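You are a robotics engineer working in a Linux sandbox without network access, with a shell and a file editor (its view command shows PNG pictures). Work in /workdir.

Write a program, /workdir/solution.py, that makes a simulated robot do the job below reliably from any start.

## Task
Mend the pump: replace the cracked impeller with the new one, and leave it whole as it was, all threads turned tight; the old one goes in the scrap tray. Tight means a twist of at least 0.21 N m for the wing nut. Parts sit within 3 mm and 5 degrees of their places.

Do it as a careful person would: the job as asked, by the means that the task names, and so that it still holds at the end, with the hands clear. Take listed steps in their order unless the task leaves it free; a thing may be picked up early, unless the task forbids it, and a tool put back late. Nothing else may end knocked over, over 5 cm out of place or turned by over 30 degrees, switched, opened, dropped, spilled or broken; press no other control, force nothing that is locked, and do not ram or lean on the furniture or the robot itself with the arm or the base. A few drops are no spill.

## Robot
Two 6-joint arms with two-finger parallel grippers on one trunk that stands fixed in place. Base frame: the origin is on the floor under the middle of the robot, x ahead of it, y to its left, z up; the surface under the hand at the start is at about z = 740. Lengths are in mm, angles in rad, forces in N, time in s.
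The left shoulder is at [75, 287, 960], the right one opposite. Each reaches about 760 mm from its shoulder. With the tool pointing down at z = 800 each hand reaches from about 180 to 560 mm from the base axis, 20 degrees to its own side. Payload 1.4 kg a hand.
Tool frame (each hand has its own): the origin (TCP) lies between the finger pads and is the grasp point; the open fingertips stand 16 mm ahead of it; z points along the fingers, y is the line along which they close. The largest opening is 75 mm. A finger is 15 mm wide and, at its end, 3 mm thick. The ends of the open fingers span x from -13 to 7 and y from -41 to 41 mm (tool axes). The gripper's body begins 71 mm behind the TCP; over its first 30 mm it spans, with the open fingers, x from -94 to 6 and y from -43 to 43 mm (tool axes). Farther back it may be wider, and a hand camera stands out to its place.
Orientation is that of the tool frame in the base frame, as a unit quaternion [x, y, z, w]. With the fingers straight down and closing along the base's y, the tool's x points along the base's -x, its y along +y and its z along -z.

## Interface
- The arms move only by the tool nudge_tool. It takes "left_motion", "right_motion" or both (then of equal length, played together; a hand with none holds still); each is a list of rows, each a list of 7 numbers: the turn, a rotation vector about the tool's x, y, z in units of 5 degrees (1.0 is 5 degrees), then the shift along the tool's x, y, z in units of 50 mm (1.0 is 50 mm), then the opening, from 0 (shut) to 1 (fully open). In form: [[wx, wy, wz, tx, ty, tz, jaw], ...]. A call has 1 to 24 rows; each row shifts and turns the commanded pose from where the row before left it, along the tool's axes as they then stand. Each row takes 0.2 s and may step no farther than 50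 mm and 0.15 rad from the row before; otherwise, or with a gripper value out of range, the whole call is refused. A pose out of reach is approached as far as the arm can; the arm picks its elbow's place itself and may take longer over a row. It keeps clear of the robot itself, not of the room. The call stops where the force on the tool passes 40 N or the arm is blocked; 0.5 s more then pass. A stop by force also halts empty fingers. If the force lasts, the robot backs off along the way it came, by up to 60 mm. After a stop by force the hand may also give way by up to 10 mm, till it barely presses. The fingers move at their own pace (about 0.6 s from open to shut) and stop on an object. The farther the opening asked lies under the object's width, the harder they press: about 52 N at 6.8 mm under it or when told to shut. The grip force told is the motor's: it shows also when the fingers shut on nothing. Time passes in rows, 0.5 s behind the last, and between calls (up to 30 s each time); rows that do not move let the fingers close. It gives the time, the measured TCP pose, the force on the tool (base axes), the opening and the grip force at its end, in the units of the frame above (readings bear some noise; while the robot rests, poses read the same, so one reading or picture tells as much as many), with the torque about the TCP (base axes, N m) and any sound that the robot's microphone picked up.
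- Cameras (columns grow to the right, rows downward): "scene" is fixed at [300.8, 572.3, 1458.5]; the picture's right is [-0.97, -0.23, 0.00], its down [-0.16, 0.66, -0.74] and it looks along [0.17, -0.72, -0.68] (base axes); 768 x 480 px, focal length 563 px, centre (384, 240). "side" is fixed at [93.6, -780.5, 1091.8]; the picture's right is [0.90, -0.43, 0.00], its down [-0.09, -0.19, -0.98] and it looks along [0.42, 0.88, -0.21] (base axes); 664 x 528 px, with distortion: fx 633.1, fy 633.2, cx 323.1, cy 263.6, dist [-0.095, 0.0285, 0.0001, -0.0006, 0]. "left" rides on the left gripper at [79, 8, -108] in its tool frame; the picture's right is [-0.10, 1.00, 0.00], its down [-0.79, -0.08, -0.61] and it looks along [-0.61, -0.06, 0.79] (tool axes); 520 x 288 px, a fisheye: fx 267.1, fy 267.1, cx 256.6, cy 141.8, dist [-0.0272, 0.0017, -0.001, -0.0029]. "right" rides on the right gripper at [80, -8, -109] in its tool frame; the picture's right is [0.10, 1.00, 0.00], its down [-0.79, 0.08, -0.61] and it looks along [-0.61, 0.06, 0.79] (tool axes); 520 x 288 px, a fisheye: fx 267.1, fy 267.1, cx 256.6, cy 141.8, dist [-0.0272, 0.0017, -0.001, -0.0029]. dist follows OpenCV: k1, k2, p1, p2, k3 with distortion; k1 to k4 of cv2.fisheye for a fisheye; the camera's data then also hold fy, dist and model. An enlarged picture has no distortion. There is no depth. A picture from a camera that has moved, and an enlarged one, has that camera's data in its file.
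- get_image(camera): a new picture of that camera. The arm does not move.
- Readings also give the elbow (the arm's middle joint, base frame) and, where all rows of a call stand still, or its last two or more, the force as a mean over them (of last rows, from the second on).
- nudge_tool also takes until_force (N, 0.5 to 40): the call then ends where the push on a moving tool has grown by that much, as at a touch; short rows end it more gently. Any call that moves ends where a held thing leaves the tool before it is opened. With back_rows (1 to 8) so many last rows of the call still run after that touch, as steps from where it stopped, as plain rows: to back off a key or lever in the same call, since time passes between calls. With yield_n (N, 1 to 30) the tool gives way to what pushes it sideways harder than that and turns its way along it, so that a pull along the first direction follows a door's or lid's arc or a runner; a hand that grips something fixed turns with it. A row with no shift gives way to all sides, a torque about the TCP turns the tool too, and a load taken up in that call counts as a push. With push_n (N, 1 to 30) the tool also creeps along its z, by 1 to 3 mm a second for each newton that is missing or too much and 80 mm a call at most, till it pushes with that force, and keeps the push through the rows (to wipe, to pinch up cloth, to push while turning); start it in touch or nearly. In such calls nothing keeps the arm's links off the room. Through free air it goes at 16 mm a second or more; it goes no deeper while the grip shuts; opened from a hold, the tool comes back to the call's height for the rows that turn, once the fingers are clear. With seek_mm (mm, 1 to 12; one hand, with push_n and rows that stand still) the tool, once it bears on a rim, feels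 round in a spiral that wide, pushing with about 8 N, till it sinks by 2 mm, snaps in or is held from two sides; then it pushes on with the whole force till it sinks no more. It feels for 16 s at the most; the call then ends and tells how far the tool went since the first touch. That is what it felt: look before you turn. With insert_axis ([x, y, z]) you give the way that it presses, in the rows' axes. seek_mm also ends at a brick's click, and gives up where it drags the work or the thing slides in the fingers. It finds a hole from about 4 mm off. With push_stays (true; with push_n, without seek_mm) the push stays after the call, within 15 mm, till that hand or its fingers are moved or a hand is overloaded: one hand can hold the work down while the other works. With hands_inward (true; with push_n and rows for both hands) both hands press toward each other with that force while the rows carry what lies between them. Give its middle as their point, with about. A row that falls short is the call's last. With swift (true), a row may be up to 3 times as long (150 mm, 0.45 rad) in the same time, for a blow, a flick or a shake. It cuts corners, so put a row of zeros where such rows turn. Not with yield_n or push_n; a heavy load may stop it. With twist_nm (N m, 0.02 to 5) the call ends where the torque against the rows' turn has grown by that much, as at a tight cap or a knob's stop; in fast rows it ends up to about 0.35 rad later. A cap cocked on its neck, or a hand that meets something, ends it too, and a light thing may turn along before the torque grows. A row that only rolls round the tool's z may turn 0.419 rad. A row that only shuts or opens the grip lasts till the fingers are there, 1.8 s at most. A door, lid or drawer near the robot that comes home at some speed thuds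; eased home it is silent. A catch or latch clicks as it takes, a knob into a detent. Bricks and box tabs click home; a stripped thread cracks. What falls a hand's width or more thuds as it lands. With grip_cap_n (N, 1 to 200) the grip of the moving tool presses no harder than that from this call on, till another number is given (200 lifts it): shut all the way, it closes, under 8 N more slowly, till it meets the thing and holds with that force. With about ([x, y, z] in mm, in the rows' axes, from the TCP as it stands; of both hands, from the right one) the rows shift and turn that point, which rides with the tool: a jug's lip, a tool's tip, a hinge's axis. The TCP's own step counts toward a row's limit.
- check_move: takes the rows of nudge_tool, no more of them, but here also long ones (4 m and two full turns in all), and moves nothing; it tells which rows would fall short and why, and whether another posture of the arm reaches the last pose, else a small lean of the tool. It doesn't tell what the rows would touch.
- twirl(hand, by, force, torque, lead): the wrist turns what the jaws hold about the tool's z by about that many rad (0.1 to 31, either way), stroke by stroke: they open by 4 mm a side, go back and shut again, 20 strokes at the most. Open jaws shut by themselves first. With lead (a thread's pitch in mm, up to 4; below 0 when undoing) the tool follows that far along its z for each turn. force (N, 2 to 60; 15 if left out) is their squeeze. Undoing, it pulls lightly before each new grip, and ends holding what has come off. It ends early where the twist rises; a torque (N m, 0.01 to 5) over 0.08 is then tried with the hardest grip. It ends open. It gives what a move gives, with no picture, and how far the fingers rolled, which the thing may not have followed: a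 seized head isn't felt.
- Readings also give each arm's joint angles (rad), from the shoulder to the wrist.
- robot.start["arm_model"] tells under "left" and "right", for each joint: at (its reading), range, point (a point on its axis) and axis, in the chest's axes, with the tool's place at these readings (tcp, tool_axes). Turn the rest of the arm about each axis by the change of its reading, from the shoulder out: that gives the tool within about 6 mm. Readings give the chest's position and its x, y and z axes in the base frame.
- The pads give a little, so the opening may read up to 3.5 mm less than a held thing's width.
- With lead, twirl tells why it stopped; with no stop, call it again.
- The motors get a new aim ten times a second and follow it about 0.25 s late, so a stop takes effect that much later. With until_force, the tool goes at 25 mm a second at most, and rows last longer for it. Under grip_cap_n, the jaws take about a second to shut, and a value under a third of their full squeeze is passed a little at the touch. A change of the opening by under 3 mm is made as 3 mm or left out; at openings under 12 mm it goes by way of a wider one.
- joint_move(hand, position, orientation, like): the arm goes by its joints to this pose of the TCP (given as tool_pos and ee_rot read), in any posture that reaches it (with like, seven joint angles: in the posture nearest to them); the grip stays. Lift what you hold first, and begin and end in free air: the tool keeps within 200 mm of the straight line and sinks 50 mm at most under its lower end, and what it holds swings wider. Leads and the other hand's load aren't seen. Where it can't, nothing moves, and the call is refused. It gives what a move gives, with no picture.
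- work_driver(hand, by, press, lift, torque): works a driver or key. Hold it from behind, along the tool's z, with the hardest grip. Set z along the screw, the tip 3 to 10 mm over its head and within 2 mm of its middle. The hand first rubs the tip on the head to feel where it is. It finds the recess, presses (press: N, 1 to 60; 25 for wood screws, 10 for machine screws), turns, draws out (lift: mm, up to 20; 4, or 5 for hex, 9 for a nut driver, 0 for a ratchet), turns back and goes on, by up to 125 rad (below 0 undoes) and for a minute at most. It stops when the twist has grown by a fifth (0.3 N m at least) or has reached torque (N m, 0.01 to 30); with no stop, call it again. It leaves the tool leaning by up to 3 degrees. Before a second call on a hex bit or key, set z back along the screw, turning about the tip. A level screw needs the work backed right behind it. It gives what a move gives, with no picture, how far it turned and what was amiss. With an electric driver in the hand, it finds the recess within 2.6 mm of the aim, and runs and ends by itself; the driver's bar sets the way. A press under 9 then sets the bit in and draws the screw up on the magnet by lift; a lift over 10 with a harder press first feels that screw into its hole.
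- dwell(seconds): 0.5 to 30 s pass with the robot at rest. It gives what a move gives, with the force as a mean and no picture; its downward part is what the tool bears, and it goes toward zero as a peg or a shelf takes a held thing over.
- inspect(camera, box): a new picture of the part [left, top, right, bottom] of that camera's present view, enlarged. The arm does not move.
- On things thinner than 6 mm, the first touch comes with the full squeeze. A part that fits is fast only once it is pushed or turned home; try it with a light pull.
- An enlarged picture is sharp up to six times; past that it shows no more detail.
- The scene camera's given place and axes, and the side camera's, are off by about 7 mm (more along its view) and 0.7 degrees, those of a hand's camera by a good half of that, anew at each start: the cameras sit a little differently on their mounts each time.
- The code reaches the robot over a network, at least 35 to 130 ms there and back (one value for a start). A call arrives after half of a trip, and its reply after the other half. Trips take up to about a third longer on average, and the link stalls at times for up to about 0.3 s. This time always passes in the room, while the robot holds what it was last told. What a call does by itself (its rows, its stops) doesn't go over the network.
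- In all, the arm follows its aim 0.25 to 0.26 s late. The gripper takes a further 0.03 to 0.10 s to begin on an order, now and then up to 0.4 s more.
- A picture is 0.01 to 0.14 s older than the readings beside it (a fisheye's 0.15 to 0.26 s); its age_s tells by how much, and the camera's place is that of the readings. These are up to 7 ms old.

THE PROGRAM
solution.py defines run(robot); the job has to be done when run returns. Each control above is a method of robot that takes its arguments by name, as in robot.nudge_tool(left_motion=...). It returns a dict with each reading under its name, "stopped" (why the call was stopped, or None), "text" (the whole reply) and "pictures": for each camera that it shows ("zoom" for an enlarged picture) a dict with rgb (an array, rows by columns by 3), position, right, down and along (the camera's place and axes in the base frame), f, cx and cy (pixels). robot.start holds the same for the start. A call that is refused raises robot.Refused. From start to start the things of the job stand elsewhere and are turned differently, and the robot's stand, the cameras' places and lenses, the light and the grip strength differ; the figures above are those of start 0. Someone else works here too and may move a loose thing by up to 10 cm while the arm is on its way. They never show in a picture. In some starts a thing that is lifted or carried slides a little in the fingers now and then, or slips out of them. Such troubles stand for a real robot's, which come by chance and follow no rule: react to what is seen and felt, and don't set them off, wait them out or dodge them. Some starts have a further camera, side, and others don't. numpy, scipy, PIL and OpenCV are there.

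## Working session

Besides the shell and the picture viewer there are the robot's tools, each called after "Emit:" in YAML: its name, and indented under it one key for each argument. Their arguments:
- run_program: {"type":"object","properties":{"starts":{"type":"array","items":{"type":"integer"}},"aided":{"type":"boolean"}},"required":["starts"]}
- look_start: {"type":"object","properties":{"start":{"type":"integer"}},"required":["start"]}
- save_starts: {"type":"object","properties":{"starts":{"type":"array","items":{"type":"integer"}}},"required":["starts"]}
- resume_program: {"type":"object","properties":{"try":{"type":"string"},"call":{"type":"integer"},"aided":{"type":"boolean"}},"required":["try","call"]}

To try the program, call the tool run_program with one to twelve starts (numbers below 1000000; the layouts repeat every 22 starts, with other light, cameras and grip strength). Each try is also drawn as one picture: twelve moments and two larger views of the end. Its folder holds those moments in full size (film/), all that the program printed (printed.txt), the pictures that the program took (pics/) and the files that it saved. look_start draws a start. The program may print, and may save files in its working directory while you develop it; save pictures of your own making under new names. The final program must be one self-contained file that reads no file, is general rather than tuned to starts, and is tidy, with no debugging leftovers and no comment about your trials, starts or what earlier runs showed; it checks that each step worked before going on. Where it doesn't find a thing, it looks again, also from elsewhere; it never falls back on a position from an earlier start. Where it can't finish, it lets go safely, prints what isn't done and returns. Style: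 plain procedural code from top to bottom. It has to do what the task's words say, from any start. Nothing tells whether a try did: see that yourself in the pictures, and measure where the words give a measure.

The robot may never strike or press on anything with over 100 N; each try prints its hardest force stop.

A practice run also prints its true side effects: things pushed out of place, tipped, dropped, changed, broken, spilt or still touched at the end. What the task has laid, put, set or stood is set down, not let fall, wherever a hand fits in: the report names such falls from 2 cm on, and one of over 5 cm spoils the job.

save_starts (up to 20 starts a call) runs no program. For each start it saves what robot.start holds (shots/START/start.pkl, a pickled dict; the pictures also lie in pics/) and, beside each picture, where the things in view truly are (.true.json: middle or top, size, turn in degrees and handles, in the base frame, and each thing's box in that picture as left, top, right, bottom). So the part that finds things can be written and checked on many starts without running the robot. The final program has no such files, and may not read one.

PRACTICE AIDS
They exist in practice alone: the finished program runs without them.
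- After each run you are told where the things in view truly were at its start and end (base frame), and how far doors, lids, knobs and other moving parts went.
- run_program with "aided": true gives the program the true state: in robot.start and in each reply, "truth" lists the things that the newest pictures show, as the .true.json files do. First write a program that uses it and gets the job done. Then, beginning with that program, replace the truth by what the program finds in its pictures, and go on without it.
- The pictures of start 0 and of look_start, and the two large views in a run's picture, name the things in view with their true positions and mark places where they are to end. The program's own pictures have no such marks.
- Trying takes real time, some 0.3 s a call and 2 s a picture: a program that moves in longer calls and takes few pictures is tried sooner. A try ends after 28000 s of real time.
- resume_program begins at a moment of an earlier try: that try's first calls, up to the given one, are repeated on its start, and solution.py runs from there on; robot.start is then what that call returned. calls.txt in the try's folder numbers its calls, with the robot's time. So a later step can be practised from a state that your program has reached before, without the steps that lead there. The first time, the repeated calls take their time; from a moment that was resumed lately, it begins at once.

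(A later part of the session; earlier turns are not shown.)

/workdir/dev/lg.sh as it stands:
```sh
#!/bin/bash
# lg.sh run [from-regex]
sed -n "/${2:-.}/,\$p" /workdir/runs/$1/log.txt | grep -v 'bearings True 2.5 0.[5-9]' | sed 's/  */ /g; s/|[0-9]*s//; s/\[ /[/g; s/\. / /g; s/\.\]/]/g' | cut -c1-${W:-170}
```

Emit:
run_program:
  starts: [102,104,105,106,107,108,109,110,111,112,113,114]
  aided: true

```text
start 102: the program ran to its end; ended at 1076 s after 816 calls; force stops 0; side effects: none; picture: runs/034_start102/film.png
truly, at the start (base frame, mm): new impeller middle [491.0, 291.0, 774.0], turned -116.0 degrees; pump cover middle [505.0, 100.0, 843.0], turned -90.0 degrees; wing nut middle [505.0, 158.0, 846.0], turned -90.0 degrees; wing nut middle [505.0, 42.0, 846.0], turned -90.0 degrees; scrap tray top [575.0, -130.0, 756.0], turned -90.0 degrees; pump body middle [505.0, 100.0, 801.0], turned -90.0 degrees; pump work board middle [505.0, 100.0, 750.0], turned -90.0 degrees; scrap tray middle [575.0, -130.0, 764.0], turned -90.0 degrees
truly, at the end (base frame, mm): new impeller middle [502.0, 97.0, 824.0], turned -150.0 degrees; pump cover middle [502.0, 98.0, 843.0], turned -90.0 degrees; wing nut middle [502.0, 155.0, 846.0], turned 9.0 degrees; wing nut middle [502.0, 39.0, 847.0], turned -122.0 degrees; cracked impeller middle [570.0, -136.0, 778.0], turned -92.0 degrees; scrap tray top [575.0, -130.0, 756.0], turned -90.0 degrees; pump body middle [502.0, 97.0, 801.0], turned -90.0 degrees; scrap tray middle [575.0, -130.0, 764.0], turned -90.0 degrees; pump work board middle [505.0, 100.0, 750.0], turned -90.0 degrees
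Mishap: the right nut is not where it was.

start 104: the program ran to its end; ended at 972 s after 731 calls; force stops 0; side effects: none; picture: runs/034_start104/film.png
truly, at the start (base frame, mm): new impeller middle [407.0, 134.0, 774.0], turned 178.0 degrees; pump cover middle [405.0, -50.0, 843.0], turned -90.0 degrees; wing nut middle [405.0, 8.0, 846.0], turned -90.0 degrees; wing nut middle [405.0, -108.0, 846.0], turned -90.0 degrees; scrap tray top [475.0, -280.0, 756.0], turned -90.0 degrees; pump body middle [405.0, -50.0, 801.0], turned -90.0 degrees; pump work board middle [405.0, -50.0, 750.0], turned -90.0 degrees; scrap tray middle [475.0, -280.0, 764.0], turned -90.0 degrees
truly, at the end (base frame, mm): new impeller middle [405.0, -50.0, 824.0], turned 150.0 degrees; pump cover middle [405.0, -51.0, 843.0], turned -90.0 degrees; wing nut middle [405.0, 8.0, 846.0], turned -5.0 degrees; wing nut middle [405.0, -108.0, 846.0], turned 91.0 degrees; cracked impeller middle [473.0, -280.0, 778.0], turned -90.0 degrees; scrap tray top [475.0, -280.0, 756.0], turned -90.0 degrees; scrap tray middle [475.0, -280.0, 764.0], turned -90.0 degrees; pump body middle [405.0, -50.0, 801.0], turned -90.0 degrees; pump work board middle [405.0, -50.0, 750.0], turned -90.0 degrees

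start 105: the program ran to its end; ended at 1099 s after 809 calls; force stops 0; side effects: none; picture: runs/034_start105/film.png
truly, at the start (base frame, mm): new impeller middle [432.0, 250.0, 774.0], turned 43.0 degrees; pump cover middle [455.0, 0.0, 843.0], turned -90.0 degrees; wing nut middle [455.0, 58.0, 846.0], turned -90.0 degrees; wing nut middle [455.0, -58.0, 846.0], turned -90.0 degrees; scrap tray top [525.0, -230.0, 756.0], turned -90.0 degrees; pump body middle [455.0, 0.0, 801.0], turned -90.0 degrees; pump work board middle [455.0, 0.0, 750.0], turned -90.0 degrees; scrap tray middle [525.0, -230.0, 764.0], turned -90.0 degrees
truly, at the end (base frame, mm): new impeller middle [455.0, 0.0, 824.0], turned 30.0 degrees; pump cover middle [455.0, -1.0, 843.0], turned -90.0 degrees; wing nut middle [455.0, 58.0, 846.0], turned 14.0 degrees; wing nut middle [455.0, -58.0, 847.0], turned 130.0 degrees; cracked impeller middle [525.0, -228.0, 778.0], turned -90.0 degrees; scrap tray top [525.0, -230.0, 756.0], turned -90.0 degrees; scrap tray middle [525.0, -230.0, 764.0], turned -90.0 degrees
Mishap: the new impeller has not gone home.
Mishap: the right nut is not where it was.

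start 106: the program ran to its end; ended at 963 s after 728 calls; force stops 0; side effects: none; picture: runs/034_start106/film.png
truly, at the start (base frame, mm): new impeller middle [511.0, 269.0, 774.0], turned 45.0 degrees; pump cover middle [455.0, 0.0, 843.0], turned -90.0 degrees; wing nut middle [455.0, 58.0, 846.0], turned -90.0 degrees; wing nut middle [455.0, -58.0, 846.0], turned -90.0 degrees; scrap tray top [525.0, -230.0, 756.0], turned -90.0 degrees; pump body middle [455.0, 0.0, 801.0], turned -90.0 degrees; pump work board middle [455.0, 0.0, 750.0], turned -90.0 degrees; scrap tray middle [525.0, -230.0, 764.0], turned -90.0 degrees
truly, at the end (base frame, mm): new impeller middle [455.0, 0.0, 824.0], turned 30.0 degrees; pump cover middle [454.0, 0.0, 843.0], turned -90.0 degrees; wing nut middle [455.0, 58.0, 846.0], turned 170.0 degrees; wing nut middle [455.0, -58.0, 847.0], turned 109.0 degrees; cracked impeller middle [524.0, -230.0, 778.0], turned -90.0 degrees; scrap tray top [525.0, -230.0, 756.0], turned -90.0 degrees; scrap tray middle [525.0, -230.0, 764.0], turned -90.0 degrees

start 107: the program ran to its end; ended at 920 s after 710 calls; force stops 0; side effects: none; picture: runs/034_start107/film.png
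truly, at the start (base frame, mm): new impeller middle [410.0, 329.0, 774.0], turned 129.0 degrees; pump cover middle [405.0, 50.0, 843.0], turned -90.0 degrees; wing nut middle [405.0, 108.0, 846.0], turned -90.0 degrees; wing nut middle [405.0, -8.0, 846.0], turned -90.0 degrees; scrap tray top [475.0, -180.0, 756.0], turned -90.0 degrees; pump body middle [405.0, 50.0, 801.0], turned -90.0 degrees; pump work board middle [405.0, 50.0, 750.0], turned -90.0 degrees; scrap tray middle [475.0, -180.0, 764.0], turned -90.0 degrees
truly, at the end (base frame, mm): new impeller middle [405.0, 50.0, 824.0], turned 150.0 degrees; pump cover middle [405.0, 51.0, 843.0], turned -90.0 degrees; wing nut middle [405.0, 108.0, 846.0], turned 16.0 degrees; wing nut middle [405.0, -8.0, 847.0], turned 127.0 degrees; cracked impeller middle [475.0, -181.0, 778.0], turned -90.0 degrees; scrap tray top [475.0, -180.0, 756.0], turned -90.0 degrees; scrap tray middle [475.0, -180.0, 764.0], turned -90.0 degrees; pump body middle [405.0, 50.0, 801.0], turned -90.0 degrees; pump work board middle [405.0, 50.0, 750.0], turned -90.0 degrees

start 108: the program ran to its end; ended at 1018 s after 684 calls; force stops 0; side effects: none; picture: runs/034_start108/film.png
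truly, at the start (base frame, mm): new impeller middle [438.0, 171.0, 774.0], turned -41.0 degrees; pump cover middle [455.0, 0.0, 843.0], turned -90.0 degrees; wing nut middle [455.0, 58.0, 846.0], turned -90.0 degrees; wing nut middle [455.0, -58.0, 846.0], turned -90.0 degrees; scrap tray top [525.0, -230.0, 756.0], turned -90.0 degrees; pump body middle [455.0, 0.0, 801.0], turned -90.0 degrees; pump work board middle [455.0, 0.0, 750.0], turned -90.0 degrees; scrap tray middle [525.0, -230.0, 764.0], turned -90.0 degrees
truly, at the end (base frame, mm): new impeller middle [455.0, 0.0, 824.0], turned -90.0 degrees; pump cover middle [456.0, 0.0, 844.0], turned -90.0 degrees; wing nut middle [455.0, 58.0, 846.0], turned -2.0 degrees; wing nut middle [368.0, -118.0, 762.0], turned -61.0 degrees; cracked impeller middle [526.0, -227.0, 778.0], turned -90.0 degrees; scrap tray top [525.0, -230.0, 756.0], turned -90.0 degrees; scrap tray middle [525.0, -230.0, 764.0], turned -90.0 degrees
Mishap: the new impeller is not where it was.
Mishap: the right nut is not where it was.
Mishap: the right nut is not where it was.
Mishap: the right nut is not where it was.
Stopped: . Not done: tighten the right nut.

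start 109: the program ran to its end; ended at 1065 s after 812 calls; force stops 0; side effects: none; picture: runs/034_start109/film.png
truly, at the start (base frame, mm): new impeller middle [398.0, 93.0, 774.0], turned -139.0 degrees; pump cover middle [455.0, -100.0, 843.0], turned -90.0 degrees; wing nut middle [455.0, -42.0, 846.0], turned -90.0 degrees; wing nut middle [455.0, -158.0, 846.0], turned -90.0 degrees; scrap tray top [525.0, -330.0, 756.0], turned -90.0 degrees; pump body middle [455.0, -100.0, 801.0], turned -90.0 degrees; pump work board middle [455.0, -100.0, 750.0], turned -90.0 degrees; scrap tray middle [525.0, -330.0, 764.0], turned -90.0 degrees
truly, at the end (base frame, mm): new impeller middle [455.0, -100.0, 824.0], turned -150.0 degrees; pump cover middle [455.0, -100.0, 843.0], turned -89.0 degrees; wing nut middle [455.0, -42.0, 846.0], turned -104.0 degrees; wing nut middle [455.0, -158.0, 847.0], turned 109.0 degrees; cracked impeller middle [525.0, -331.0, 778.0], turned -90.0 degrees; scrap tray top [525.0, -330.0, 756.0], turned -90.0 degrees; scrap tray middle [525.0, -330.0, 764.0], turned -90.0 degrees; pump body middle [455.0, -100.0, 801.0], turned -90.0 degrees; pump work board middle [455.0, -100.0, 750.0], turned -90.0 degrees
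Mishap: the new impeller has not gone home.

start 110: the program ran to its end; ended at 1000 s after 729 calls; force stops 0; side effects: none; picture: runs/034_start110/film.png
truly, at the start (base frame, mm): new impeller middle [436.0, 197.0, 774.0], turned -101.0 degrees; pump cover middle [455.0, -50.0, 843.0], turned -90.0 degrees; wing nut middle [455.0, 8.0, 846.0], turned -90.0 degrees; wing nut middle [455.0, -108.0, 846.0], turned -90.0 degrees; scrap tray top [525.0, -280.0, 756.0], turned -90.0 degrees; pump body middle [455.0, -50.0, 801.0], turned -90.0 degrees; pump work board middle [455.0, -50.0, 750.0], turned -90.0 degrees; scrap tray middle [525.0, -280.0, 764.0], turned -90.0 degrees
truly, at the end (base frame, mm): new impeller middle [455.0, -50.0, 824.0], turned -90.0 degrees; pump cover middle [455.0, -51.0, 843.0], turned -90.0 degrees; wing nut middle [455.0, 8.0, 846.0], turned -103.0 degrees; wing nut middle [455.0, -108.0, 847.0], turned 106.0 degrees; cracked impeller middle [523.0, -279.0, 778.0], turned -90.0 degrees; scrap tray top [525.0, -280.0, 756.0], turned -90.0 degrees; scrap tray middle [525.0, -280.0, 764.0], turned -90.0 degrees; pump body middle [455.0, -50.0, 801.0], turned -90.0 degrees; pump work board middle [455.0, -50.0, 750.0], turned -90.0 degrees
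Mishap: the right nut does not stand where it was put.

start 111: the program ran to its end; ended at 951 s after 728 calls; force stops 0; side effects: none; picture: runs/034_start111/film.png
truly, at the start (base frame, mm): new impeller middle [388.0, 210.0, 774.0], turned -165.0 degrees; pump cover middle [405.0, 50.0, 843.0], turned -90.0 degrees; wing nut middle [405.0, 108.0, 846.0], turned -90.0 degrees; wing nut middle [405.0, -8.0, 846.0], turned -90.0 degrees; scrap tray top [475.0, -180.0, 756.0], turned -90.0 degrees; pump body middle [405.0, 50.0, 801.0], turned -90.0 degrees; pump work board middle [405.0, 50.0, 750.0], turned -90.0 degrees; scrap tray middle [475.0, -180.0, 764.0], turned -90.0 degrees
truly, at the end (base frame, mm): new impeller middle [405.0, 50.0, 824.0], turned -150.0 degrees; pump cover middle [405.0, 51.0, 843.0], turned -90.0 degrees; wing nut middle [405.0, 108.0, 846.0], turned 19.0 degrees; wing nut middle [405.0, -8.0, 847.0], turned -54.0 degrees; cracked impeller middle [474.0, -182.0, 778.0], turned -90.0 degrees; scrap tray top [475.0, -180.0, 756.0], turned -90.0 degrees; scrap tray middle [475.0, -180.0, 764.0], turned -90.0 degrees; pump body middle [405.0, 50.0, 801.0], turned -90.0 degrees; pump work board middle [405.0, 50.0, 750.0], turned -90.0 degrees

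start 112: the program ran to its end; ended at 1017 s after 797 calls; force stops 0; side effects: none; picture: runs/034_start112/film.png
truly, at the start (base frame, mm): new impeller middle [462.0, 127.0, 774.0], turned -135.0 degrees; pump cover middle [455.0, -100.0, 843.0], turned -90.0 degrees; wing nut middle [455.0, -42.0, 846.0], turned -90.0 degrees; wing nut middle [455.0, -158.0, 846.0], turned -90.0 degrees; scrap tray top [525.0, -330.0, 756.0], turned -90.0 degrees; pump body middle [455.0, -100.0, 801.0], turned -90.0 degrees; pump work board middle [455.0, -100.0, 750.0], turned -90.0 degrees; scrap tray middle [525.0, -330.0, 764.0], turned -90.0 degrees
truly, at the end (base frame, mm): new impeller middle [455.0, -100.0, 824.0], turned -150.0 degrees; pump cover middle [455.0, -100.0, 843.0], turned -90.0 degrees; wing nut middle [455.0, -42.0, 846.0], turned -99.0 degrees; wing nut middle [455.0, -158.0, 846.0], turned -91.0 degrees; cracked impeller middle [525.0, -329.0, 778.0], turned -90.0 degrees; scrap tray top [525.0, -330.0, 756.0], turned -90.0 degrees; scrap tray middle [525.0, -330.0, 764.0], turned -90.0 degrees; pump body middle [455.0, -100.0, 801.0], turned -90.0 degrees; pump work board middle [455.0, -100.0, 750.0], turned -90.0 degrees
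Mishap: the new impeller slipped out of the fingers.
Mishap: the cover slipped out of the fingers.

start 113: the program ran to its end; ended at 1009 s after 741 calls; force stops 0; side effects: none; picture: runs/034_start113/film.png
truly, at the start (base frame, mm): new impeller middle [359.0, 81.0, 774.0], turned 114.0 degrees; pump cover middle [405.0, -100.0, 843.0], turned -90.0 degrees; wing nut middle [405.0, -42.0, 846.0], turned -90.0 degrees; wing nut middle [405.0, -158.0, 846.0], turned -90.0 degrees; scrap tray top [475.0, -330.0, 756.0], turned -90.0 degrees; pump body middle [405.0, -100.0, 801.0], turned -90.0 degrees; scrap tray middle [475.0, -330.0, 764.0], turned -90.0 degrees; pump work board middle [405.0, -100.0, 750.0], turned -90.0 degrees; pump leaflet middle [692.0, -191.0, 873.0], turned -87.0 degrees
truly, at the end (base frame, mm): new impeller middle [405.0, -100.0, 824.0], turned 90.0 degrees; pump cover middle [405.0, -100.0, 843.0], turned -90.0 degrees; wing nut middle [405.0, -42.0, 846.0], turned -106.0 degrees; wing nut middle [405.0, -158.0, 847.0], turned 108.0 degrees; cracked impeller middle [476.0, -329.0, 778.0], turned -90.0 degrees; scrap tray top [475.0, -330.0, 756.0], turned -90.0 degrees; scrap tray middle [475.0, -330.0, 764.0], turned -90.0 degrees; pump body middle [405.0, -100.0, 801.0], turned -90.0 degrees; pump work board middle [405.0, -100.0, 750.0], turned -90.0 degrees
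Mishap: the cover is not where it was.

start 114: the program ran to its end; ended at 933 s after 732 calls; force stops 0; side effects: none; picture: runs/034_start114/film.png
truly, at the start (base frame, mm): new impeller middle [376.0, 54.0, 774.0], turned 112.0 degrees; pump cover middle [405.0, -100.0, 843.0], turned -90.0 degrees; wing nut middle [405.0, -42.0, 846.0], turned -90.0 degrees; wing nut middle [405.0, -158.0, 846.0], turned -90.0 degrees; scrap tray top [475.0, -330.0, 756.0], turned -90.0 degrees; pump body middle [405.0, -100.0, 801.0], turned -90.0 degrees; scrap tray middle [475.0, -330.0, 764.0], turned -90.0 degrees; pump work board middle [405.0, -100.0, 750.0], turned -90.0 degrees; pump leaflet middle [712.0, -153.0, 873.0], turned -84.0 degrees
truly, at the end (base frame, mm): new impeller middle [405.0, -100.0, 824.0], turned 90.0 degrees; pump cover middle [404.0, -100.0, 843.0], turned -90.0 degrees; wing nut middle [405.0, -42.0, 846.0], turned 74.0 degrees; wing nut middle [405.0, -158.0, 847.0], turned -71.0 degrees; cracked impeller middle [474.0, -330.0, 778.0], turned -90.0 degrees; scrap tray top [475.0, -330.0, 756.0], turned -90.0 degrees; scrap tray middle [475.0, -330.0, 764.0], turned -90.0 degrees; pump body middle [405.0, -100.0, 801.0], turned -90.0 degrees; pump work board middle [405.0, -100.0, 750.0], turned -90.0 degrees
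Mishap: the cover is not where it was.
```

```bash
cd /workdir; W=210 dev/lg.sh 034_start108 'done screw_on left' | head -70; echo; W=200 dev/lg.sh 034_start108 | grep -E "spot right nut|parking|spot left nut True 1 0.* 75" | head
```

```text
#608 == done screw_on left nut t None
#608 checkpoint 608
#608 way right nut right [-3.7 0 21.7] yaw -0.0 tilt 15.0
#610 travel left [-202 377.4 990.4] yaw 0.0 tilt 0.3 err [0.8 0.4 0.4] 45.8
#612 travel right [-92 -122.8 831.9] yaw 28.4 tilt 14.4 err [0.3 -0.4 -0.1] 45.5
#614 spot right nut True 1 0.49 [-90.6 -121.6 754.4] yaw 28.6 tilt 0.6 [-1.4 -0.9 -0.8 -0 0.1 -0.1] ('true', (array([-87., -118., 762]), -61.0, 0, [752.0, 773.0]))
#617 spot right nut False 1 0.44 [-90.8 -121.7 754.3] yaw 28.6 tilt 0.5 [-0.1 -0.1 -0.2 -0 -0.1 -0 ] ('true', (array([-87., -118., 762]), -61.0, 0, [752.0, 773.0]))
#617 !! reach_for the right nut is not where it was
#617 [-95 -124.9 799.8] yaw 28.4 tilt 14.2 F [0.5 -0.5 0.2] T [-0.01 0.05 -0.01] gap 45.5 0.0
#617 == PRINT Mishap: the right nut is not where it was.
#617 == free hands
#622 travel right [-184.7 -174.7 962.9] yaw 28.7 tilt 15.9 err [2.5 -0.5 -2.1] 74.9
#623 bearings True 4 0.59 [0.16 1.33 1.23 -0.48 0.78 0.03]
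#624 anyhow [-89 -120 760] (11.4, '[-88.6 -119.4 751.9] yaw 28.9 tilt 1.7')
#624 plausible right nut True 0.1
#624 plausible right nut True 0.1
#624 plausible right nut True 0.1
#624 plausible right nut True 0.1
#625 anyhow [-124 -44 760] (-7.9, '[-131.3 -45.1 772 ] yaw -143.4 tilt 81.5')
#626 anyhow [-27 -59 769] (0.8, '[-35 -55.6 778.9] yaw 47.8 tilt 44.4')
#627 anyhow [-100 -15 760] (-5.1, '[-81.4 -26 770 ] yaw -38.7 tilt 61.5')
#628 anyhow [-56 -102 760] (-2.4, '[-92.4 -107.2 762 ] yaw -151.1 tilt 79.1')
#629 anyhow [-1 -202 760] (-0.4, '[22.3 -200.4 761.2] yaw -117.9 tilt 78.1')
#629 == comb right nut [-88.7 -119.4 752 ] yaw 28.9 tilt 0.0 ('true', (array([-87., -118., 762]), -61.0, 0, [752.0, 773.0]))
#629 way right nut right [-3.7 0 21.7] yaw -0.0 tilt 15.0
#631 travel right [-92.2 -121.3 831.2] yaw 29.0 tilt 15.1 err [-0.3 -0.1 2.5] 45.8
#633 spot right nut True 1 0.51 [-89.6 -121 752.4] yaw 29.0 tilt 0.3 [-0.9 -1.5 0.4 0.2 -0.3 0.1] ('true', (array([-87., -118., 762]), -61.0, 0, [752.0, 773.0]))
#636 spot right nut False 1 0.41 [-89.5 -121.1 752.6] yaw 29.1 tilt 0.5 [0 -0.1 0.2 0.2 -0.1 0.1] ('true', (array([-87., -118., 762]), -61.0, 0, [752.0, 773.0]))
#636 !! reach_for the right nut is not where it was
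#636 [-93.6 -122.2 799.7] yaw 29.1 tilt 15.3 F [1.7 1.1 -0.8] T [-0.04 0.06 -0.02] gap 45.8 0.1
#636 == PRINT Mishap: the right nut is not where it was.
#636 == free hands
#641 travel right [-202.3 -361.8 990.4] yaw -0.0 tilt 0.4 err [2.2 1.1 0.4] 45.8
#643 travel left [-87.6 66.4 963.6] yaw -37.3 tilt 15.8 err [-0.2 -0.3 -1.4] 74.9
#644 recognise r 95 [0 0] 0.58 [0.2 -0.3 751.8] yaw 0.2 tilt 0.3
#644 recognise r 95 [-57 -39] 0.61 [0.4 -0.4 751.9] yaw 180.0 tilt 0.2
#644 anchor [464 -6.9 0 ] yaw 0.1 tilt 0.0
#645 bearings True 8 0.65 [0.02 -0.44 0.35 0.13 0.12 -0.02]
#647 travel left [-87.7 67.8 966.4] yaw -37.2 tilt 16.0 err [-0.2 1.1 1.4] 74.9
#648 bearings True 4 0.58 [0.44 0.27 -0.64 -0.04 -0.21 0.3 ]
#650 travel left [-104.6 227 966.8] yaw -14.9 tilt 16.4 err [1.4 -1.3 1.8] 74.9
#651 bearings True 4 0.65 [1.84 -0.09 -1.47 0.03 0.12 0.12]
#653 travel left [-203.8 375.9 989.4] yaw -0.4 tilt 0.6 err [-0.4 -1.4 -0.6] 74.9
#655 travel right [-90.8 -65.1 965.2] yaw 35.6 tilt 16.0 err [-1.7 -0.6 0.2] 74.9
#656 recognise r 95 [0 0] 0.54 [-0.4 1 751.5] yaw 0.9 tilt 1.3
#656 recognise r 95 [-4 -13] 0.53 [-0.7 -0.9 752.9] yaw -0.2 tilt 0.4
#657 bearings True 8 0.58 [-0.27 0.36 0.13 -0.08 0.48 0.02]
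#659 travel right [-88.2 -63.1 965.4] yaw 36.0 tilt 16.1 err [1 1.3 0.4] 74.9
#660 bearings True 4 0.54 [1.22 -0.84 1.14 -0.64 0.88 0.05]
#662 travel right [-107.3 -224.9 966.3] yaw 12.8 tilt 16.0 err [0.2 -0.3 1.3] 74.9
#663 bearings True 4 0.56 [-0.63 1.6 -1.31 -0.3 -0.27 -0.04]
#663 == survey [('tray', '[69.8 -232 754.5] yaw 0.3 tilt 0.1', ('true', (array([70., -230., 764]), -90.0, 0, [752.0, 777.0]))), ('new impeller', '[0 0 802.4] yaw 59.9 tilt 0.2', ('true', (array([0., 0., 824]), 
#663 checkpoint s663
#665 travel right [-185.6 -171.8 965.7] yaw 28.5 tilt 16.3 err [0.8 1.6 0.7] 74.9
#666 bearings True 4 0.57 [-0.33 0.65 -0.1 -0.55 0.92 0.03]
#667 anyhow [-89 -120 760] (11.8, '[-89.7 -120.2 753.8] yaw -151.6 tilt 1.7')
#667 plausible right nut True 0.11
#667 plausible right nut True 0.11
#667 plausible right nut True 0.11
#667 plausible right nut True 0.11
#667 plausible right nut True 0.11
#668 anyhow [-27 -58 769] (-2.5, '[-38.7 -64.2 793.1] yaw 76.3 tilt 56.6')
#669 anyhow [-124 -41 760] (-4.5, '[-130.2 -42.8 756.4] yaw 146.0 tilt 80.9')
#670 anyhow [-92 -3 760] (-2.6, '[-81.5 11.1 782.3] yaw -151.3 tilt 55.4')
#671 anyhow [2 -193 760] (-1.9, '[18.6 -201.3 765.4] yaw -119.1 tilt 68.0')
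#672 anyhow [-54 18 769] (-2.1, '[-47.3 7.8 781.3] yaw 94.4 tilt 77.0')
#672 == comb right nut [-88.6 -119.5 752 ] yaw -151.6 tilt 0.0 ('true', (array([-87., -118., 762]), -61.0, 0, [752.0, 773.0]))
#672 way right nut right [3.7 -0 21.7] yaw 180.0 tilt 15.0
#674 travel right [-94.8 -121.2 828.3] yaw 28.4 tilt 14.8 err [-2.9 0.1 -0.4] 45.8
#676 spot right nut True 1 0.49 [-90 -121.1 753.2] yaw -151.1 tilt 0.1 [-1.4 -1.6 1.2 0.1 0 0.5] ('true', (array([-87., -118., 762]), -61.0, 0, [752.0, 773.0]))

#176 parking (None,) [-90 120 752] yaw 149.0 tilt 0.0
#187 spot left nut True 1 0.58 [-91.8 120.4 752.8] yaw 149.2 tilt 0.1 [-1.7 0.6 -0 -0.1 -0 0.2] ('true', (array([-89., 118., 762]), 59.0, 0, [752.0, 773.0]))
#200 spot right nut True 1 0.55 [-0.2 -58.2 836.1] yaw -1.4 tilt 0.9 [0.4 0.2 -0.5 -0.1 0 -1.5] ('true', (array([0., -58., 846]), -90.0, 0, [836.0, 857.0]))
#210 spot right nut True 1 0.54 [-0.2 -58.2 836.5] yaw 127.0 tilt 0.9 [0 -0 0.1 -0.1 -0.1 0.9] ('true', (array([0., -58., 847]), 37.0, 0, [836.0, 857.0]))
#218 spot right nut True 1 0.63 [-0.4 -58.4 837.3] yaw -60.8 tilt 0.7 [-0.2 -0.2 0.3 0.1 -0.1 -0.9] ('true', (array([0., -58., 847]), -150.0, 0, [837.0, 858.0]))
#224 spot right nut True 1 0.6 [-0.6 -58.1 838 ] yaw 120.5 tilt 0.7 [-0.2 0.3 0.2 -0.1 -0.1 0.4] ('true', (array([0., -58., 848]), 30.0, 0, [837.0, 858.0]))
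#230 spot right nut True 1 0.66 [-0.6 -58.1 838.7] yaw -61.7 tilt 0.5 [-0 0 0.2 0.2 0 -1.8] ('true', (array([0., -58., 848]), -151.0, 0, [838.0, 859.0]))
#236 spot right nut True 1 0.64 [-0.7 -57.9 839.3] yaw 119.6 tilt 0.5 [-0.1 0.2 0.1 0 -0 -0.5] ('true', (array([0., -58., 849]), 29.0, 0, [838.0, 859.0]))
#243 spot right nut True 1 0.58 [-0.2 -57.8 840.2] yaw -61.5 tilt 0.3 [0.5 0.1 0.4 0.2 0.1 -1.6] ('true', (array([0., -58., 849]), -151.0, 0, [839.0, 860.0]))
#249 spot right nut True 1 0.62 [-0.7 -57.8 840.4] yaw 120.0 tilt 0.4 [-0.5 -0 -0.3 0.1 0 -0.1] ('true', (array([0., -58., 850]), 29.0, 0, [839.0, 860.0]))
```

```bash
cd /workdir; for s in 102 105 109 110; do echo "=== $s"; W=200 dev/lg.sh 034_start$s | grep -B5 -A9 "PRINT" | grep -v -E "^#[0-9]+ (travel|carry|!!|plausible)" ; done
```

```text
=== 102
#625 way right nut left [-3.7 0 21.7] yaw -0.0 tilt 15.0
#629 spot right nut False 1 0.0 [-104.8 -60.5 751.9] yaw -38.4 tilt 0.3 [0 0 0 -0 -0 0] ('true', (array([-127., -113., 762]), -131.0, 0, [752.0, 773.0]))
#629 [-109.5 -56.4 832 ] yaw -38.3 tilt 15.0 F [0.09 0.4 0.1 ] T [-0.02 0.01 -0.03] gap 45.6 0.1
#629 == PRINT Mishap: the right nut is not where it was.
#629 == free hands
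#635 bearings True 4 0.66 [-1.45 -4.21 -0.05 0.06 0.47 -0.26]
#636 anyhow [-130 -115 760] (13.4, '[-130 -115.6 752.1] yaw -41.0 tilt 0.3')
=== 105
#376 bear 30 [-3.7 2.9 803.2] yaw -0.1 tilt 0.6 F [-5 3 30] 16.9
#377 bear 1 [2.1 -0.9 813.8] yaw 0.2 tilt 1.1 F [-3 3 -1] 16.9
#377 == entered [2.1 -0.9 813.8] yaw 0.2 tilt 1.1
#380 let go [-1.5 1.2 900.8] yaw -30.0 tilt 26.8 F [-1.41 0.79 -0.3 ] T [0 -0.01 -0.01] gap 31.9 0.1
#382 spot new impeller False 1 0.21 [-0 0.3 800.4] yaw -0.0 tilt 0.2 [-0 0.3 -1.6 -0.2 -0 -0 ] ('true', (array([0., 0., 836]), 30.0, 2, [813.0, 859.0]))
#382 == PRINT Mishap: the new impeller has not gone home.
#382 == free hands
#385 bearings True 4 0.58 [0.21 0.53 -0.68 0.08 -0.21 0.4 ]
#386 anyhow [1 15 842] (20.5, '[-1.1 0.8 816.1] yaw 60.3 tilt 2.3')
--
#638 spot right nut False 1 0.0 [-73.7 -120.9 752.4] yaw -149.1 tilt 0.2 [0 0 0 0 0 -0] ('true', (array([-90., -205., 762]), 122.0, 0, [752.0, 773.0]))
#638 [-78.4 -125.2 831.1] yaw 30.8 tilt 15.1 F [-1.49 -0.51 -0.2 ] T [-0.01 -0 0.02] gap 45.9 0.0
#638 == PRINT Mishap: the right nut is not where it was.
#638 == free hands
#644 bearings True 4 0.65 [0.36 0.43 0.25 -0.25 0.57 -0.04]
#645 anyhow [-91 -205 760] (16.3, '[-91.2 -206.3 751 ] yaw 32.3 tilt 0.9')
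#645 == comb right nut [-91.7 -206.4 752 ] yaw 32.3 tilt 0.0 ('true', (array([-90., -205., 762]), 122.0, 0, [752.0, 773.0]))
#645 way right nut right [-3.7 0 21.7] yaw -0.0 tilt 15.0
#649 spot right nut True 1 0.62 [-92.1 -206.3 752.3] yaw 32.6 tilt 0.4 [-0.4 0.1 0.3 0.2 -0.3 0.3] ('true', (array([-90., -205., 762]), 122.0, 0, [752.0, 773.0]))
=== 109
#362 bear 1 [5 1.7 825.9] yaw 0.1 tilt 1.5 F [-2 -1 2] 16.8
#362 == entered [5 1.7 825.9] yaw 0.1 tilt 1.5
#365 let go [1.3 -0.5 913.2] yaw 29.8 tilt 31.1 F [-3.23 -1.43 -1.4 ] T [-0.01 -0.06 -0.01] gap 31.8 0.1
#367 bearings True 2.5 0.48 [0.43 -0.71 0.32 -0.06 -0.12 -0.01]
#367 spot new impeller False 1 0.13 [0.9 0.5 814.5] yaw -0.1 tilt 1.3 [0.9 0.5 12.5 -0.5 1.2 -0.1] ('true', (array([2., 1., 849]), -150.0, 6, [824.0, 874.0]))
#367 == PRINT Mishap: the new impeller has not gone home.
#367 == free hands
#370 bearings True 4 0.68 [-0.87 0.19 0.99 -0.07 -0.97 -0.13]
#371 anyhow [123 60 764] (3.0, '[87.6 56.6 759.8] yaw 111.2 tilt 87.3')
#372 anyhow [-19 -12 841] (20.3, '[0.2 0.4 826.8] yaw -60.0 tilt 6.4')
=== 110
#270 bear 0 [-75.5 -120.8 752.3] yaw -160.0 tilt 0.2 F [-1 -0 3] 31.0
#273 let go [-79.7 -122.5 812.2] yaw 18.8 tilt 12.2 F [-2.2 -0.9 0.5] T [0.03 -0.02 -0.01] gap 45.9 0.0
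#275 spot right nut False 1 0.44 [-75 -121.7 753.3] yaw -160.2 tilt 0.2 [1 -0.7 0.5 0.1 -0.1 -0.2] ('true', (array([-73., -119., 762]), 109.0, 0, [752.0, 773.0]))
#275 [-78.6 -123.7 813.5] yaw 18.8 tilt 12.4 F [-2.2 -0.9 0.5] T [0.03 -0.02 -0.01] gap 45.9 0.0
#275 == PRINT Mishap: the right nut does not stand where it was put.
#275 == free hands
#281 bearings True 4 0.64 [1.79 0.46 -1.26 -0.29 1.13 0.14]
#282 anyhow [-74 -122 761] (14.2, '[-74.4 -120.2 752 ] yaw 19.1 tilt 1.4')
#282 == comb right nut [-74.4 -120.2 752 ] yaw 19.1 tilt 0.0 ('true', (array([-73., -119., 762]), 109.0, 0, [752.0, 773.0]))
```

```bash
cd /workdir; for s in 105 109; do echo "=== $s"; W=200 dev/lg.sh 034_start$s 'done scrap' | sed '/done put_on new/q' | grep -v -E "^#[0-9]+ (travel|carry|!!|plausible|bearings)" | sed -E "s/array//g; s/\[[^]]*\] \('true', \(\(/T(/; s/, \[[0-9., ]*\]\)\)//" ; done
```

```text
=== 105
#338 == done scrap old impeller t None
#338 checkpoint 338
#338 way new impeller left [-4.1 2.4 48.5] yaw -30.0 tilt 25.0
#344 spot new impeller True 1 0.78 [-24.1 253.2 753.7] yaw 12.6 tilt 0.5 T([-23., 250., 774]), 43.0, 0
#347 spot new impeller True 1 0.79 [-24.3 254.2 753.8] yaw 12.8 tilt 0.6 T([-23., 250., 774]), 43.0, 0
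#350 pinch new impeller [-29.3 255.4 802.5] yaw -17.1 tilt 24.6 F [0.61 -0.79 -0.8 ] T [-0.02 -0.03 0.01] gap 11.1 52.0
#355 examine True 0.2 13.9 22 0.75 [0.7 2.3 864.3] yaw 0.3 tilt 0.5 T([0., 2., 886]), 30.0, 1
#358 bear 0 [0.9 -0.4 834.7] yaw 0.0 tilt 0.3 F [-2 1 -1] 13.7
#360 examine True 0.2 13.7 1 0.72 [1 -0.6 834.5] yaw 0.1 tilt 0.3 T([0., -1., 857]), 30.0, 0
#360 miss [0.13 0.47]
#361 bear 2 [2.1 -0.9 831.9] yaw -0.2 tilt 0.4 F [-1 1 0] 17.2
#362 bear 6 [2 -0.8 828.9] yaw -0.1 tilt 0.6 F [-0 0 6] 17.2
#363 bear 6 [1.6 -1.6 828.2] yaw -0.1 tilt 0.6 F [-4 3 5] 17.2
#364 bear 1 [2.4 -2.1 829.3] yaw -0.1 tilt 0.8 F [1 -0 2] 17.2
#366 bear 2 [2.4 -1.8 828.9] yaw -0.1 tilt 0.8 F [-1 1 2] 16.9
#367 bear 6 [2.3 -1.2 828.5] yaw 0.0 tilt 0.7 F [1 -2 7] 16.9
#368 bear 10 [2.3 -0.8 828.2] yaw 0.0 tilt 0.8 F [1 -1 13] 16.9
#369 bear 14 [1.5 -0.4 825.8] yaw -0.0 tilt 0.5 F [-0 -1 14] 16.9
#370 bear 18 [-0.3 -1 820.2] yaw -0.3 tilt 0.5 F [-4 4 16] 16.9
#371 bear 18 [0.3 -0.7 819.6] yaw -0.1 tilt 0.6 F [-3 2 18] 16.9
#372 bear 22 [0.3 0.6 813.1] yaw 0.0 tilt 0.3 F [-1 1 22] 16.9
#373 bear 22 [-0.5 -0 812.6] yaw -0.1 tilt 0.3 F [-3 2 24] 16.9
#374 bear 26 [-2.7 0.9 810 ] yaw -0.1 tilt 0.2 F [-2 2 28] 16.9
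#375 bear 30 [-3.6 3 803.6] yaw 0.0 tilt 0.6 F [-4 2 30] 16.9
#376 bear 30 [-3.7 2.9 803.2] yaw -0.1 tilt 0.6 F [-5 3 30] 16.9
#377 bear 1 [2.1 -0.9 813.8] yaw 0.2 tilt 1.1 F [-3 3 -1] 16.9
#377 == entered [2.1 -0.9 813.8] yaw 0.2 tilt 1.1
#380 let go [-1.5 1.2 900.8] yaw -30.0 tilt 26.8 F [-1.41 0.79 -0.3 ] T [0 -0.01 -0.01] gap 31.9 0.1
#382 spot new impeller False 1 0.21 [-0 0.3 800.4] yaw -0.0 tilt 0.2 T([0., 0., 836]), 30.0, 2
#382 == PRINT Mishap: the new impeller has not gone home.
#382 == free hands
#386 anyhow [1 15 842] (20.5, '[-1.1 0.8 816.1] yaw 60.3 tilt 2.3')
#386 == comb new impeller [-1.8 1.3 817 ] yaw 60.2 tilt 0.0 ('true', (([0., 0., 836]), 30.0, 2
#388 recognise r 29 [0 0] 0.64 [1.3 -0.7 812.9] yaw 0.4 tilt 1.7
#388 way new impeller right [-3.2 -1.9 49.2] yaw 30.0 tilt 15.0
#394 spot new impeller True 1 0.65 [-1.5 -1.8 816.7] yaw 0.2 tilt 2.7 T([0., 0., 836]), 30.0, 2
#397 spot new impeller True 1 0.66 [0.1 0.6 814 ] yaw -0.1 tilt 2.0 T([0., 0., 836]), 30.0, 2
#401 pinch new impeller [-2.1 -3 862.7] yaw 29.9 tilt 14.3 F [-0.9 -0.01 0.3 ] T [-0.01 -0.06 0 ] gap 16.8 52.5
#402 bear -2 [-0.1 0.9 814.8] yaw -0.3 tilt 0.7 F [0 1 -2] 16.9
#403 bear -5 [0.4 1 815.7] yaw -0.2 tilt 0.5 F [3 2 -7] 16.9
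#404 bear -8 [0.8 1 816.8] yaw -0.3 tilt 0.5 F [7 5 -9] 16.9
#405 bear -11 [0.8 0.8 817.1] yaw -0.2 tilt 0.4 F [-1 -1 -15] 16.9
#406 bear -14 [0.8 0.9 818.1] yaw -0.2 tilt 0.2 F [-0 -1 -20] 16.9
#407 bear -17 [1.3 0.9 820.1] yaw -0.3 tilt 0.3 F [1 1 -19] 16.9
#408 bear -20 [1.5 0.8 821.5] yaw -0.2 tilt 0.2 F [0 -1 -21] 16.9
#409 bear -23 [1.8 0.7 830.7] yaw -0.2 tilt 0.3 F [5 5 -20] 16.9
#410 bear -21 [2 0.1 831.6] yaw -0.3 tilt 0.2 F [6 5 -21] 16.9
#411 bear -24 [26.7 21.4 939.9] yaw 0.8 tilt 14.3 F [-4 -4 -5] 16.9
#416 examine True 0.0 17.4 1 0.66 [1.3 1.6 867.9] yaw -0.2 tilt 0.5 T([1., 1., 890]), 30.0, 1
#419 bear 0 [-0.3 0.9 831.7] yaw 0.1 tilt 0.4 F [-7 -6 -5] 17.4
#421 examine True 0.0 17.4 1 0.66 [0.1 0.3 832.4] yaw 0.1 tilt 0.7 T([0., 0., 855]), 30.0, 1
#421 miss [0.02 0.3 ]
#422 bear 2 [0.6 -0.3 832.2] yaw -0.0 tilt 0.3 F [3 2 1] 17.4
#423 bear 6 [0.9 -0.2 828.1] yaw -0.3 tilt 0.5 F [4 2 6] 17.2
#424 bear 6 [1.1 0 827.4] yaw -0.2 tilt 0.6 F [3 3 6] 17.4
#425 bear 1 [1.2 -0 828.2] yaw -0.0 tilt 0.5 F [-3 -2 -1] 17.2
#427 bear 2 [0.9 0.8 828.6] yaw 0.1 tilt 0.6 F [4 3 2] 16.9
#428 bear 6 [0.8 0.6 827.4] yaw 0.0 tilt 0.4 F [5 4 9] 16.9
#429 bear 10 [0.3 0.7 825.4] yaw 0.1 tilt 0.4 F [-1 -0 8] 16.9
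#430 bear 14 [0.5 0.1 822 ] yaw -0.0 tilt 0.4 F [-4 -3 13] 16.9
#431 bear 14 [0.7 0.4 818 ] yaw 0.1 tilt 0.5 F [3 4 14] 16.9
#432 bear 14 [0.3 1.3 817.7] yaw 0.1 tilt 0.5 F [4 3 16] 16.9
#433 bear 18 [0.4 -0 811.1] yaw -0.1 tilt 0.3 F [-3 -2 15] 16.9
#434 bear 18 [0.7 -0.1 802.7] yaw -0.0 tilt 0.3 F [2 2 16] 16.9
#435 bear 18 [-0 0.2 798.8] yaw 0.1 tilt 0.2 F [-0 0 15] 16.9
#436 bear 18 [0.7 0.1 796.9] yaw -0.0 tilt 0.3 F [1 0 16] 16.9
#437 bear 22 [-0.1 0 795.8] yaw 0.1 tilt 0.2 F [-0 0 19] 16.9
#438 bear 1 [1.7 0.4 800.2] yaw -0.0 tilt 0.5 F [-5 -4 -1] 16.9
#438 == entered [1.7 0.4 800.2] yaw -0.0 tilt 0.5
#441 let go [-3.2 -2.3 888.3] yaw 30.3 tilt 15.6 F [-1.48 -1.81 -0.5 ] T [-0.01 -0.05 0.01] gap 31.9 0.0
#443 spot new impeller True 1 0.84 [0.2 0.1 802 ] yaw 0.1 tilt 0.2 T([0., 0., 824]), 30.0, 0
#443 == done put_on new impeller t None
=== 109
#327 == done scrap old impeller t None
#327 checkpoint 327
#327 way new impeller right [-4.1 -2.4 48.5] yaw 30.0 tilt 25.0
#331 spot new impeller True 1 0.75 [-57 194 752.6] yaw 10.4 tilt 0.0 T([-57., 193., 774]), -139.0, 0
#334 spot new impeller True 1 0.73 [-57.4 194.4 752.4] yaw 10.4 tilt 0.1 T([-57., 193., 774]), -139.0, 0
#337 pinch new impeller [-60.7 191.4 801.7] yaw 40.4 tilt 25.1 F [-1.25 -2.07 0 ] T [0.08 -0.04 0.02] gap 10.8 54.3
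#342 examine True 0.2 13.8 22 0.7 [-3.3 0.1 859.2] yaw -0.1 tilt 0.5 T([-3., 0., 881]), -150.0, 1
#345 bear 0 [2.3 -0.1 832.2] yaw -0.0 tilt 0.6 F [0 1 -0] 17.1
#347 examine True 0.0 17.1 22 0.69 [-0.1 0 832.7] yaw 0.3 tilt 3.9 T([1., 1., 855]), -150.0, 4
#347 miss [0.19 -0.64]
#348 bear 2 [2 0.3 830.2] yaw -0.4 tilt 0.5 F [-2 -0 -0] 17.1
#349 bear 6 [3.5 1.1 827 ] yaw -0.3 tilt 0.9 F [-2 -0 4] 17.1
#350 bear 6 [4.5 1.9 826.2] yaw -0.2 tilt 1.3 F [0 0 6] 17.1
#351 bear 1 [4.6 1.9 827.2] yaw -0.1 tilt 1.2 F [-1 1 -2] 17.1
#353 bear 2 [4.9 1.6 826.9] yaw -0.1 tilt 1.2 F [-1 0 1] 16.8
#354 bear 6 [3.8 2.5 825.9] yaw -0.0 tilt 1.1 F [-3 -1 7] 16.8
#355 bear 10 [4.1 1.6 824.6] yaw -0.1 tilt 1.0 F [-1 -0 11] 16.8
#356 bear 14 [3.9 1.3 823.8] yaw 0.0 tilt 1.2 F [-2 0 17] 16.8
#357 bear 18 [3.2 1.7 822.4] yaw 0.1 tilt 1.0 F [-4 -2 19] 16.8
#358 bear 22 [3.2 1.6 821.3] yaw 0.2 tilt 1.2 F [-6 -3 24] 16.8
#359 bear 26 [-0.3 0.7 814.7] yaw 0.2 tilt 0.7 F [-4 -2 28] 16.8
#360 bear 26 [0.1 0 813.8] yaw 0.2 tilt 0.7 F [-8 -3 30] 16.8
#361 bear 30 [-0.4 0.4 813 ] yaw 0.2 tilt 0.9 F [-8 -4 34] 16.8
#362 bear 1 [5 1.7 825.9] yaw 0.1 tilt 1.5 F [-2 -1 2] 16.8
#362 == entered [5 1.7 825.9] yaw 0.1 tilt 1.5
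#365 let go [1.3 -0.5 913.2] yaw 29.8 tilt 31.1 F [-3.23 -1.43 -1.4 ] T [-0.01 -0.06 -0.01] gap 31.8 0.1
#367 spot new impeller False 1 0.13 [0.9 0.5 814.5] yaw -0.1 tilt 1.3 T([2., 1., 849]), -150.0, 6
#367 == PRINT Mishap: the new impeller has not gone home.
#367 == free hands
#371 anyhow [123 60 764] (3.0, '[87.6 56.6 759.8] yaw 111.2 tilt 87.3')
#372 anyhow [-19 -12 841] (20.3, '[0.2 0.4 826.8] yaw -60.0 tilt 6.4')
#372 == comb new impeller [0.2 0.4 826.8] yaw -60.0 tilt 6.4 ('true', (([2., 1., 849]), -150.0, 6
#374 recognise r 29 [0 0] 0.47 [1.5 0.7 828.3] yaw 0.0 tilt 2.2
#374 way new impeller right [-3.2 -1.9 49.2] yaw 30.0 tilt 15.0
#378 spot new impeller True 1 0.71 [0 -0 826.8] yaw 0.0 tilt 6.2 T([2., 1., 849]), -150.0, 6
#381 spot new impeller True 1 0.74 [-0.2 -0.2 827.1] yaw 0.1 tilt 6.3 T([2., 1., 849]), -150.0, 6
#385 pinch new impeller [1.5 0.5 877.9] yaw 29.8 tilt 8.9 F [-1 -0.08 -0.3 ] T [-0.05 0.01 0 ] gap 16.8 54.0
#386 bear -2 [0.6 -1.1 828.4] yaw 0.1 tilt 0.9 F [2 2 -2] 16.8
#387 bear -5 [0.9 -1.2 829.1] yaw 0.0 tilt 0.5 F [2 1 -7] 16.8
#388 bear -8 [1.3 -1.6 830.7] yaw 0.0 tilt 0.7 F [1 1 -10] 16.8
#389 bear -11 [17.6 7.3 870.6] yaw 0.2 tilt 5.5 F [2 2 1] 16.8
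#394 examine True 0.0 17.4 1 0.74 [-1.9 -0 862.2] yaw 0.1 tilt 0.7 T([-2., 0., 884]), -150.0, 1
#397 bear 0 [0.8 -0.1 831.5] yaw 0.1 tilt 0.1 F [1 -0 0] 17.4
#399 examine True 0.0 17.4 1 0.71 [0.2 0 831.6] yaw 0.1 tilt 0.5 T([0., 0., 854]), -150.0, 0
#399 miss [0.81 -0.61]
#400 bear 2 [0.7 0 829.8] yaw 0.0 tilt 0.0 F [3 1 2] 17.4
#401 bear 6 [1.6 -0.2 825.8] yaw 0.2 tilt 0.2 F [1 1 6] 17.1
#402 bear 6 [1.9 0.3 824 ] yaw 0.1 tilt 0.4 F [-1 0 5] 17.4
#403 bear 1 [2.3 0.3 825 ] yaw 0.1 tilt 0.5 F [-2 -0 0] 17.1
#405 bear 2 [2.3 0.2 824.8] yaw 0.1 tilt 0.4 F [0 -1 3] 16.8
#406 bear 6 [2.1 0.4 824.1] yaw 0.1 tilt 0.4 F [1 1 8] 16.8
#407 bear 10 [1.6 -0.1 816.6] yaw -0.0 tilt 0.2 F [-0 0 7] 16.8
#408 bear 10 [1.5 -0.5 814.6] yaw 0.0 tilt 0.1 F [-1 1 10] 16.8
#409 bear 14 [0.8 -0.2 811.5] yaw 0.0 tilt 0.1 F [-4 -1 12] 16.8
#410 bear 14 [1.5 0.1 810.6] yaw 0.1 tilt 0.4 F [2 2 15] 16.8
#411 bear 18 [0 0.9 808.8] yaw 0.2 tilt 0.2 F [-5 -3 17] 16.8
#412 bear 22 [0.5 -0.2 807.2] yaw 0.1 tilt 0.1 F [-5 -1 21] 16.8
#413 bear 26 [-3.3 -1 793.9] yaw 0.1 tilt 1.0 F [1 -0 24] 16.8
#414 bear 24 [-1.8 -1.3 795 ] yaw 0.1 tilt 0.9 F [-0 0 21] 16.8
#415 bear 28 [-3.1 -1.6 793.5] yaw 0.1 tilt 0.9 F [-3 0 24] 16.8
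#416 bear 1 [0.2 -1.3 799.5] yaw 0.0 tilt 0.2 F [-2 -1 -2] 16.8
#416 == entered [0.2 -1.3 799.5] yaw 0.0 tilt 0.2
#419 let go [-1.2 -3.1 890.1] yaw 29.9 tilt 14.4 F [-2.33 -1.45 -1.1 ] T [0.04 -0.02 -0.01] gap 31.8 0.1
#421 spot new impeller True 1 0.89 [0.1 0.2 801.2] yaw 0.0 tilt 0.3 T([0., 0., 824]), -150.0, 0
#421 == done put_on new impeller t None
```

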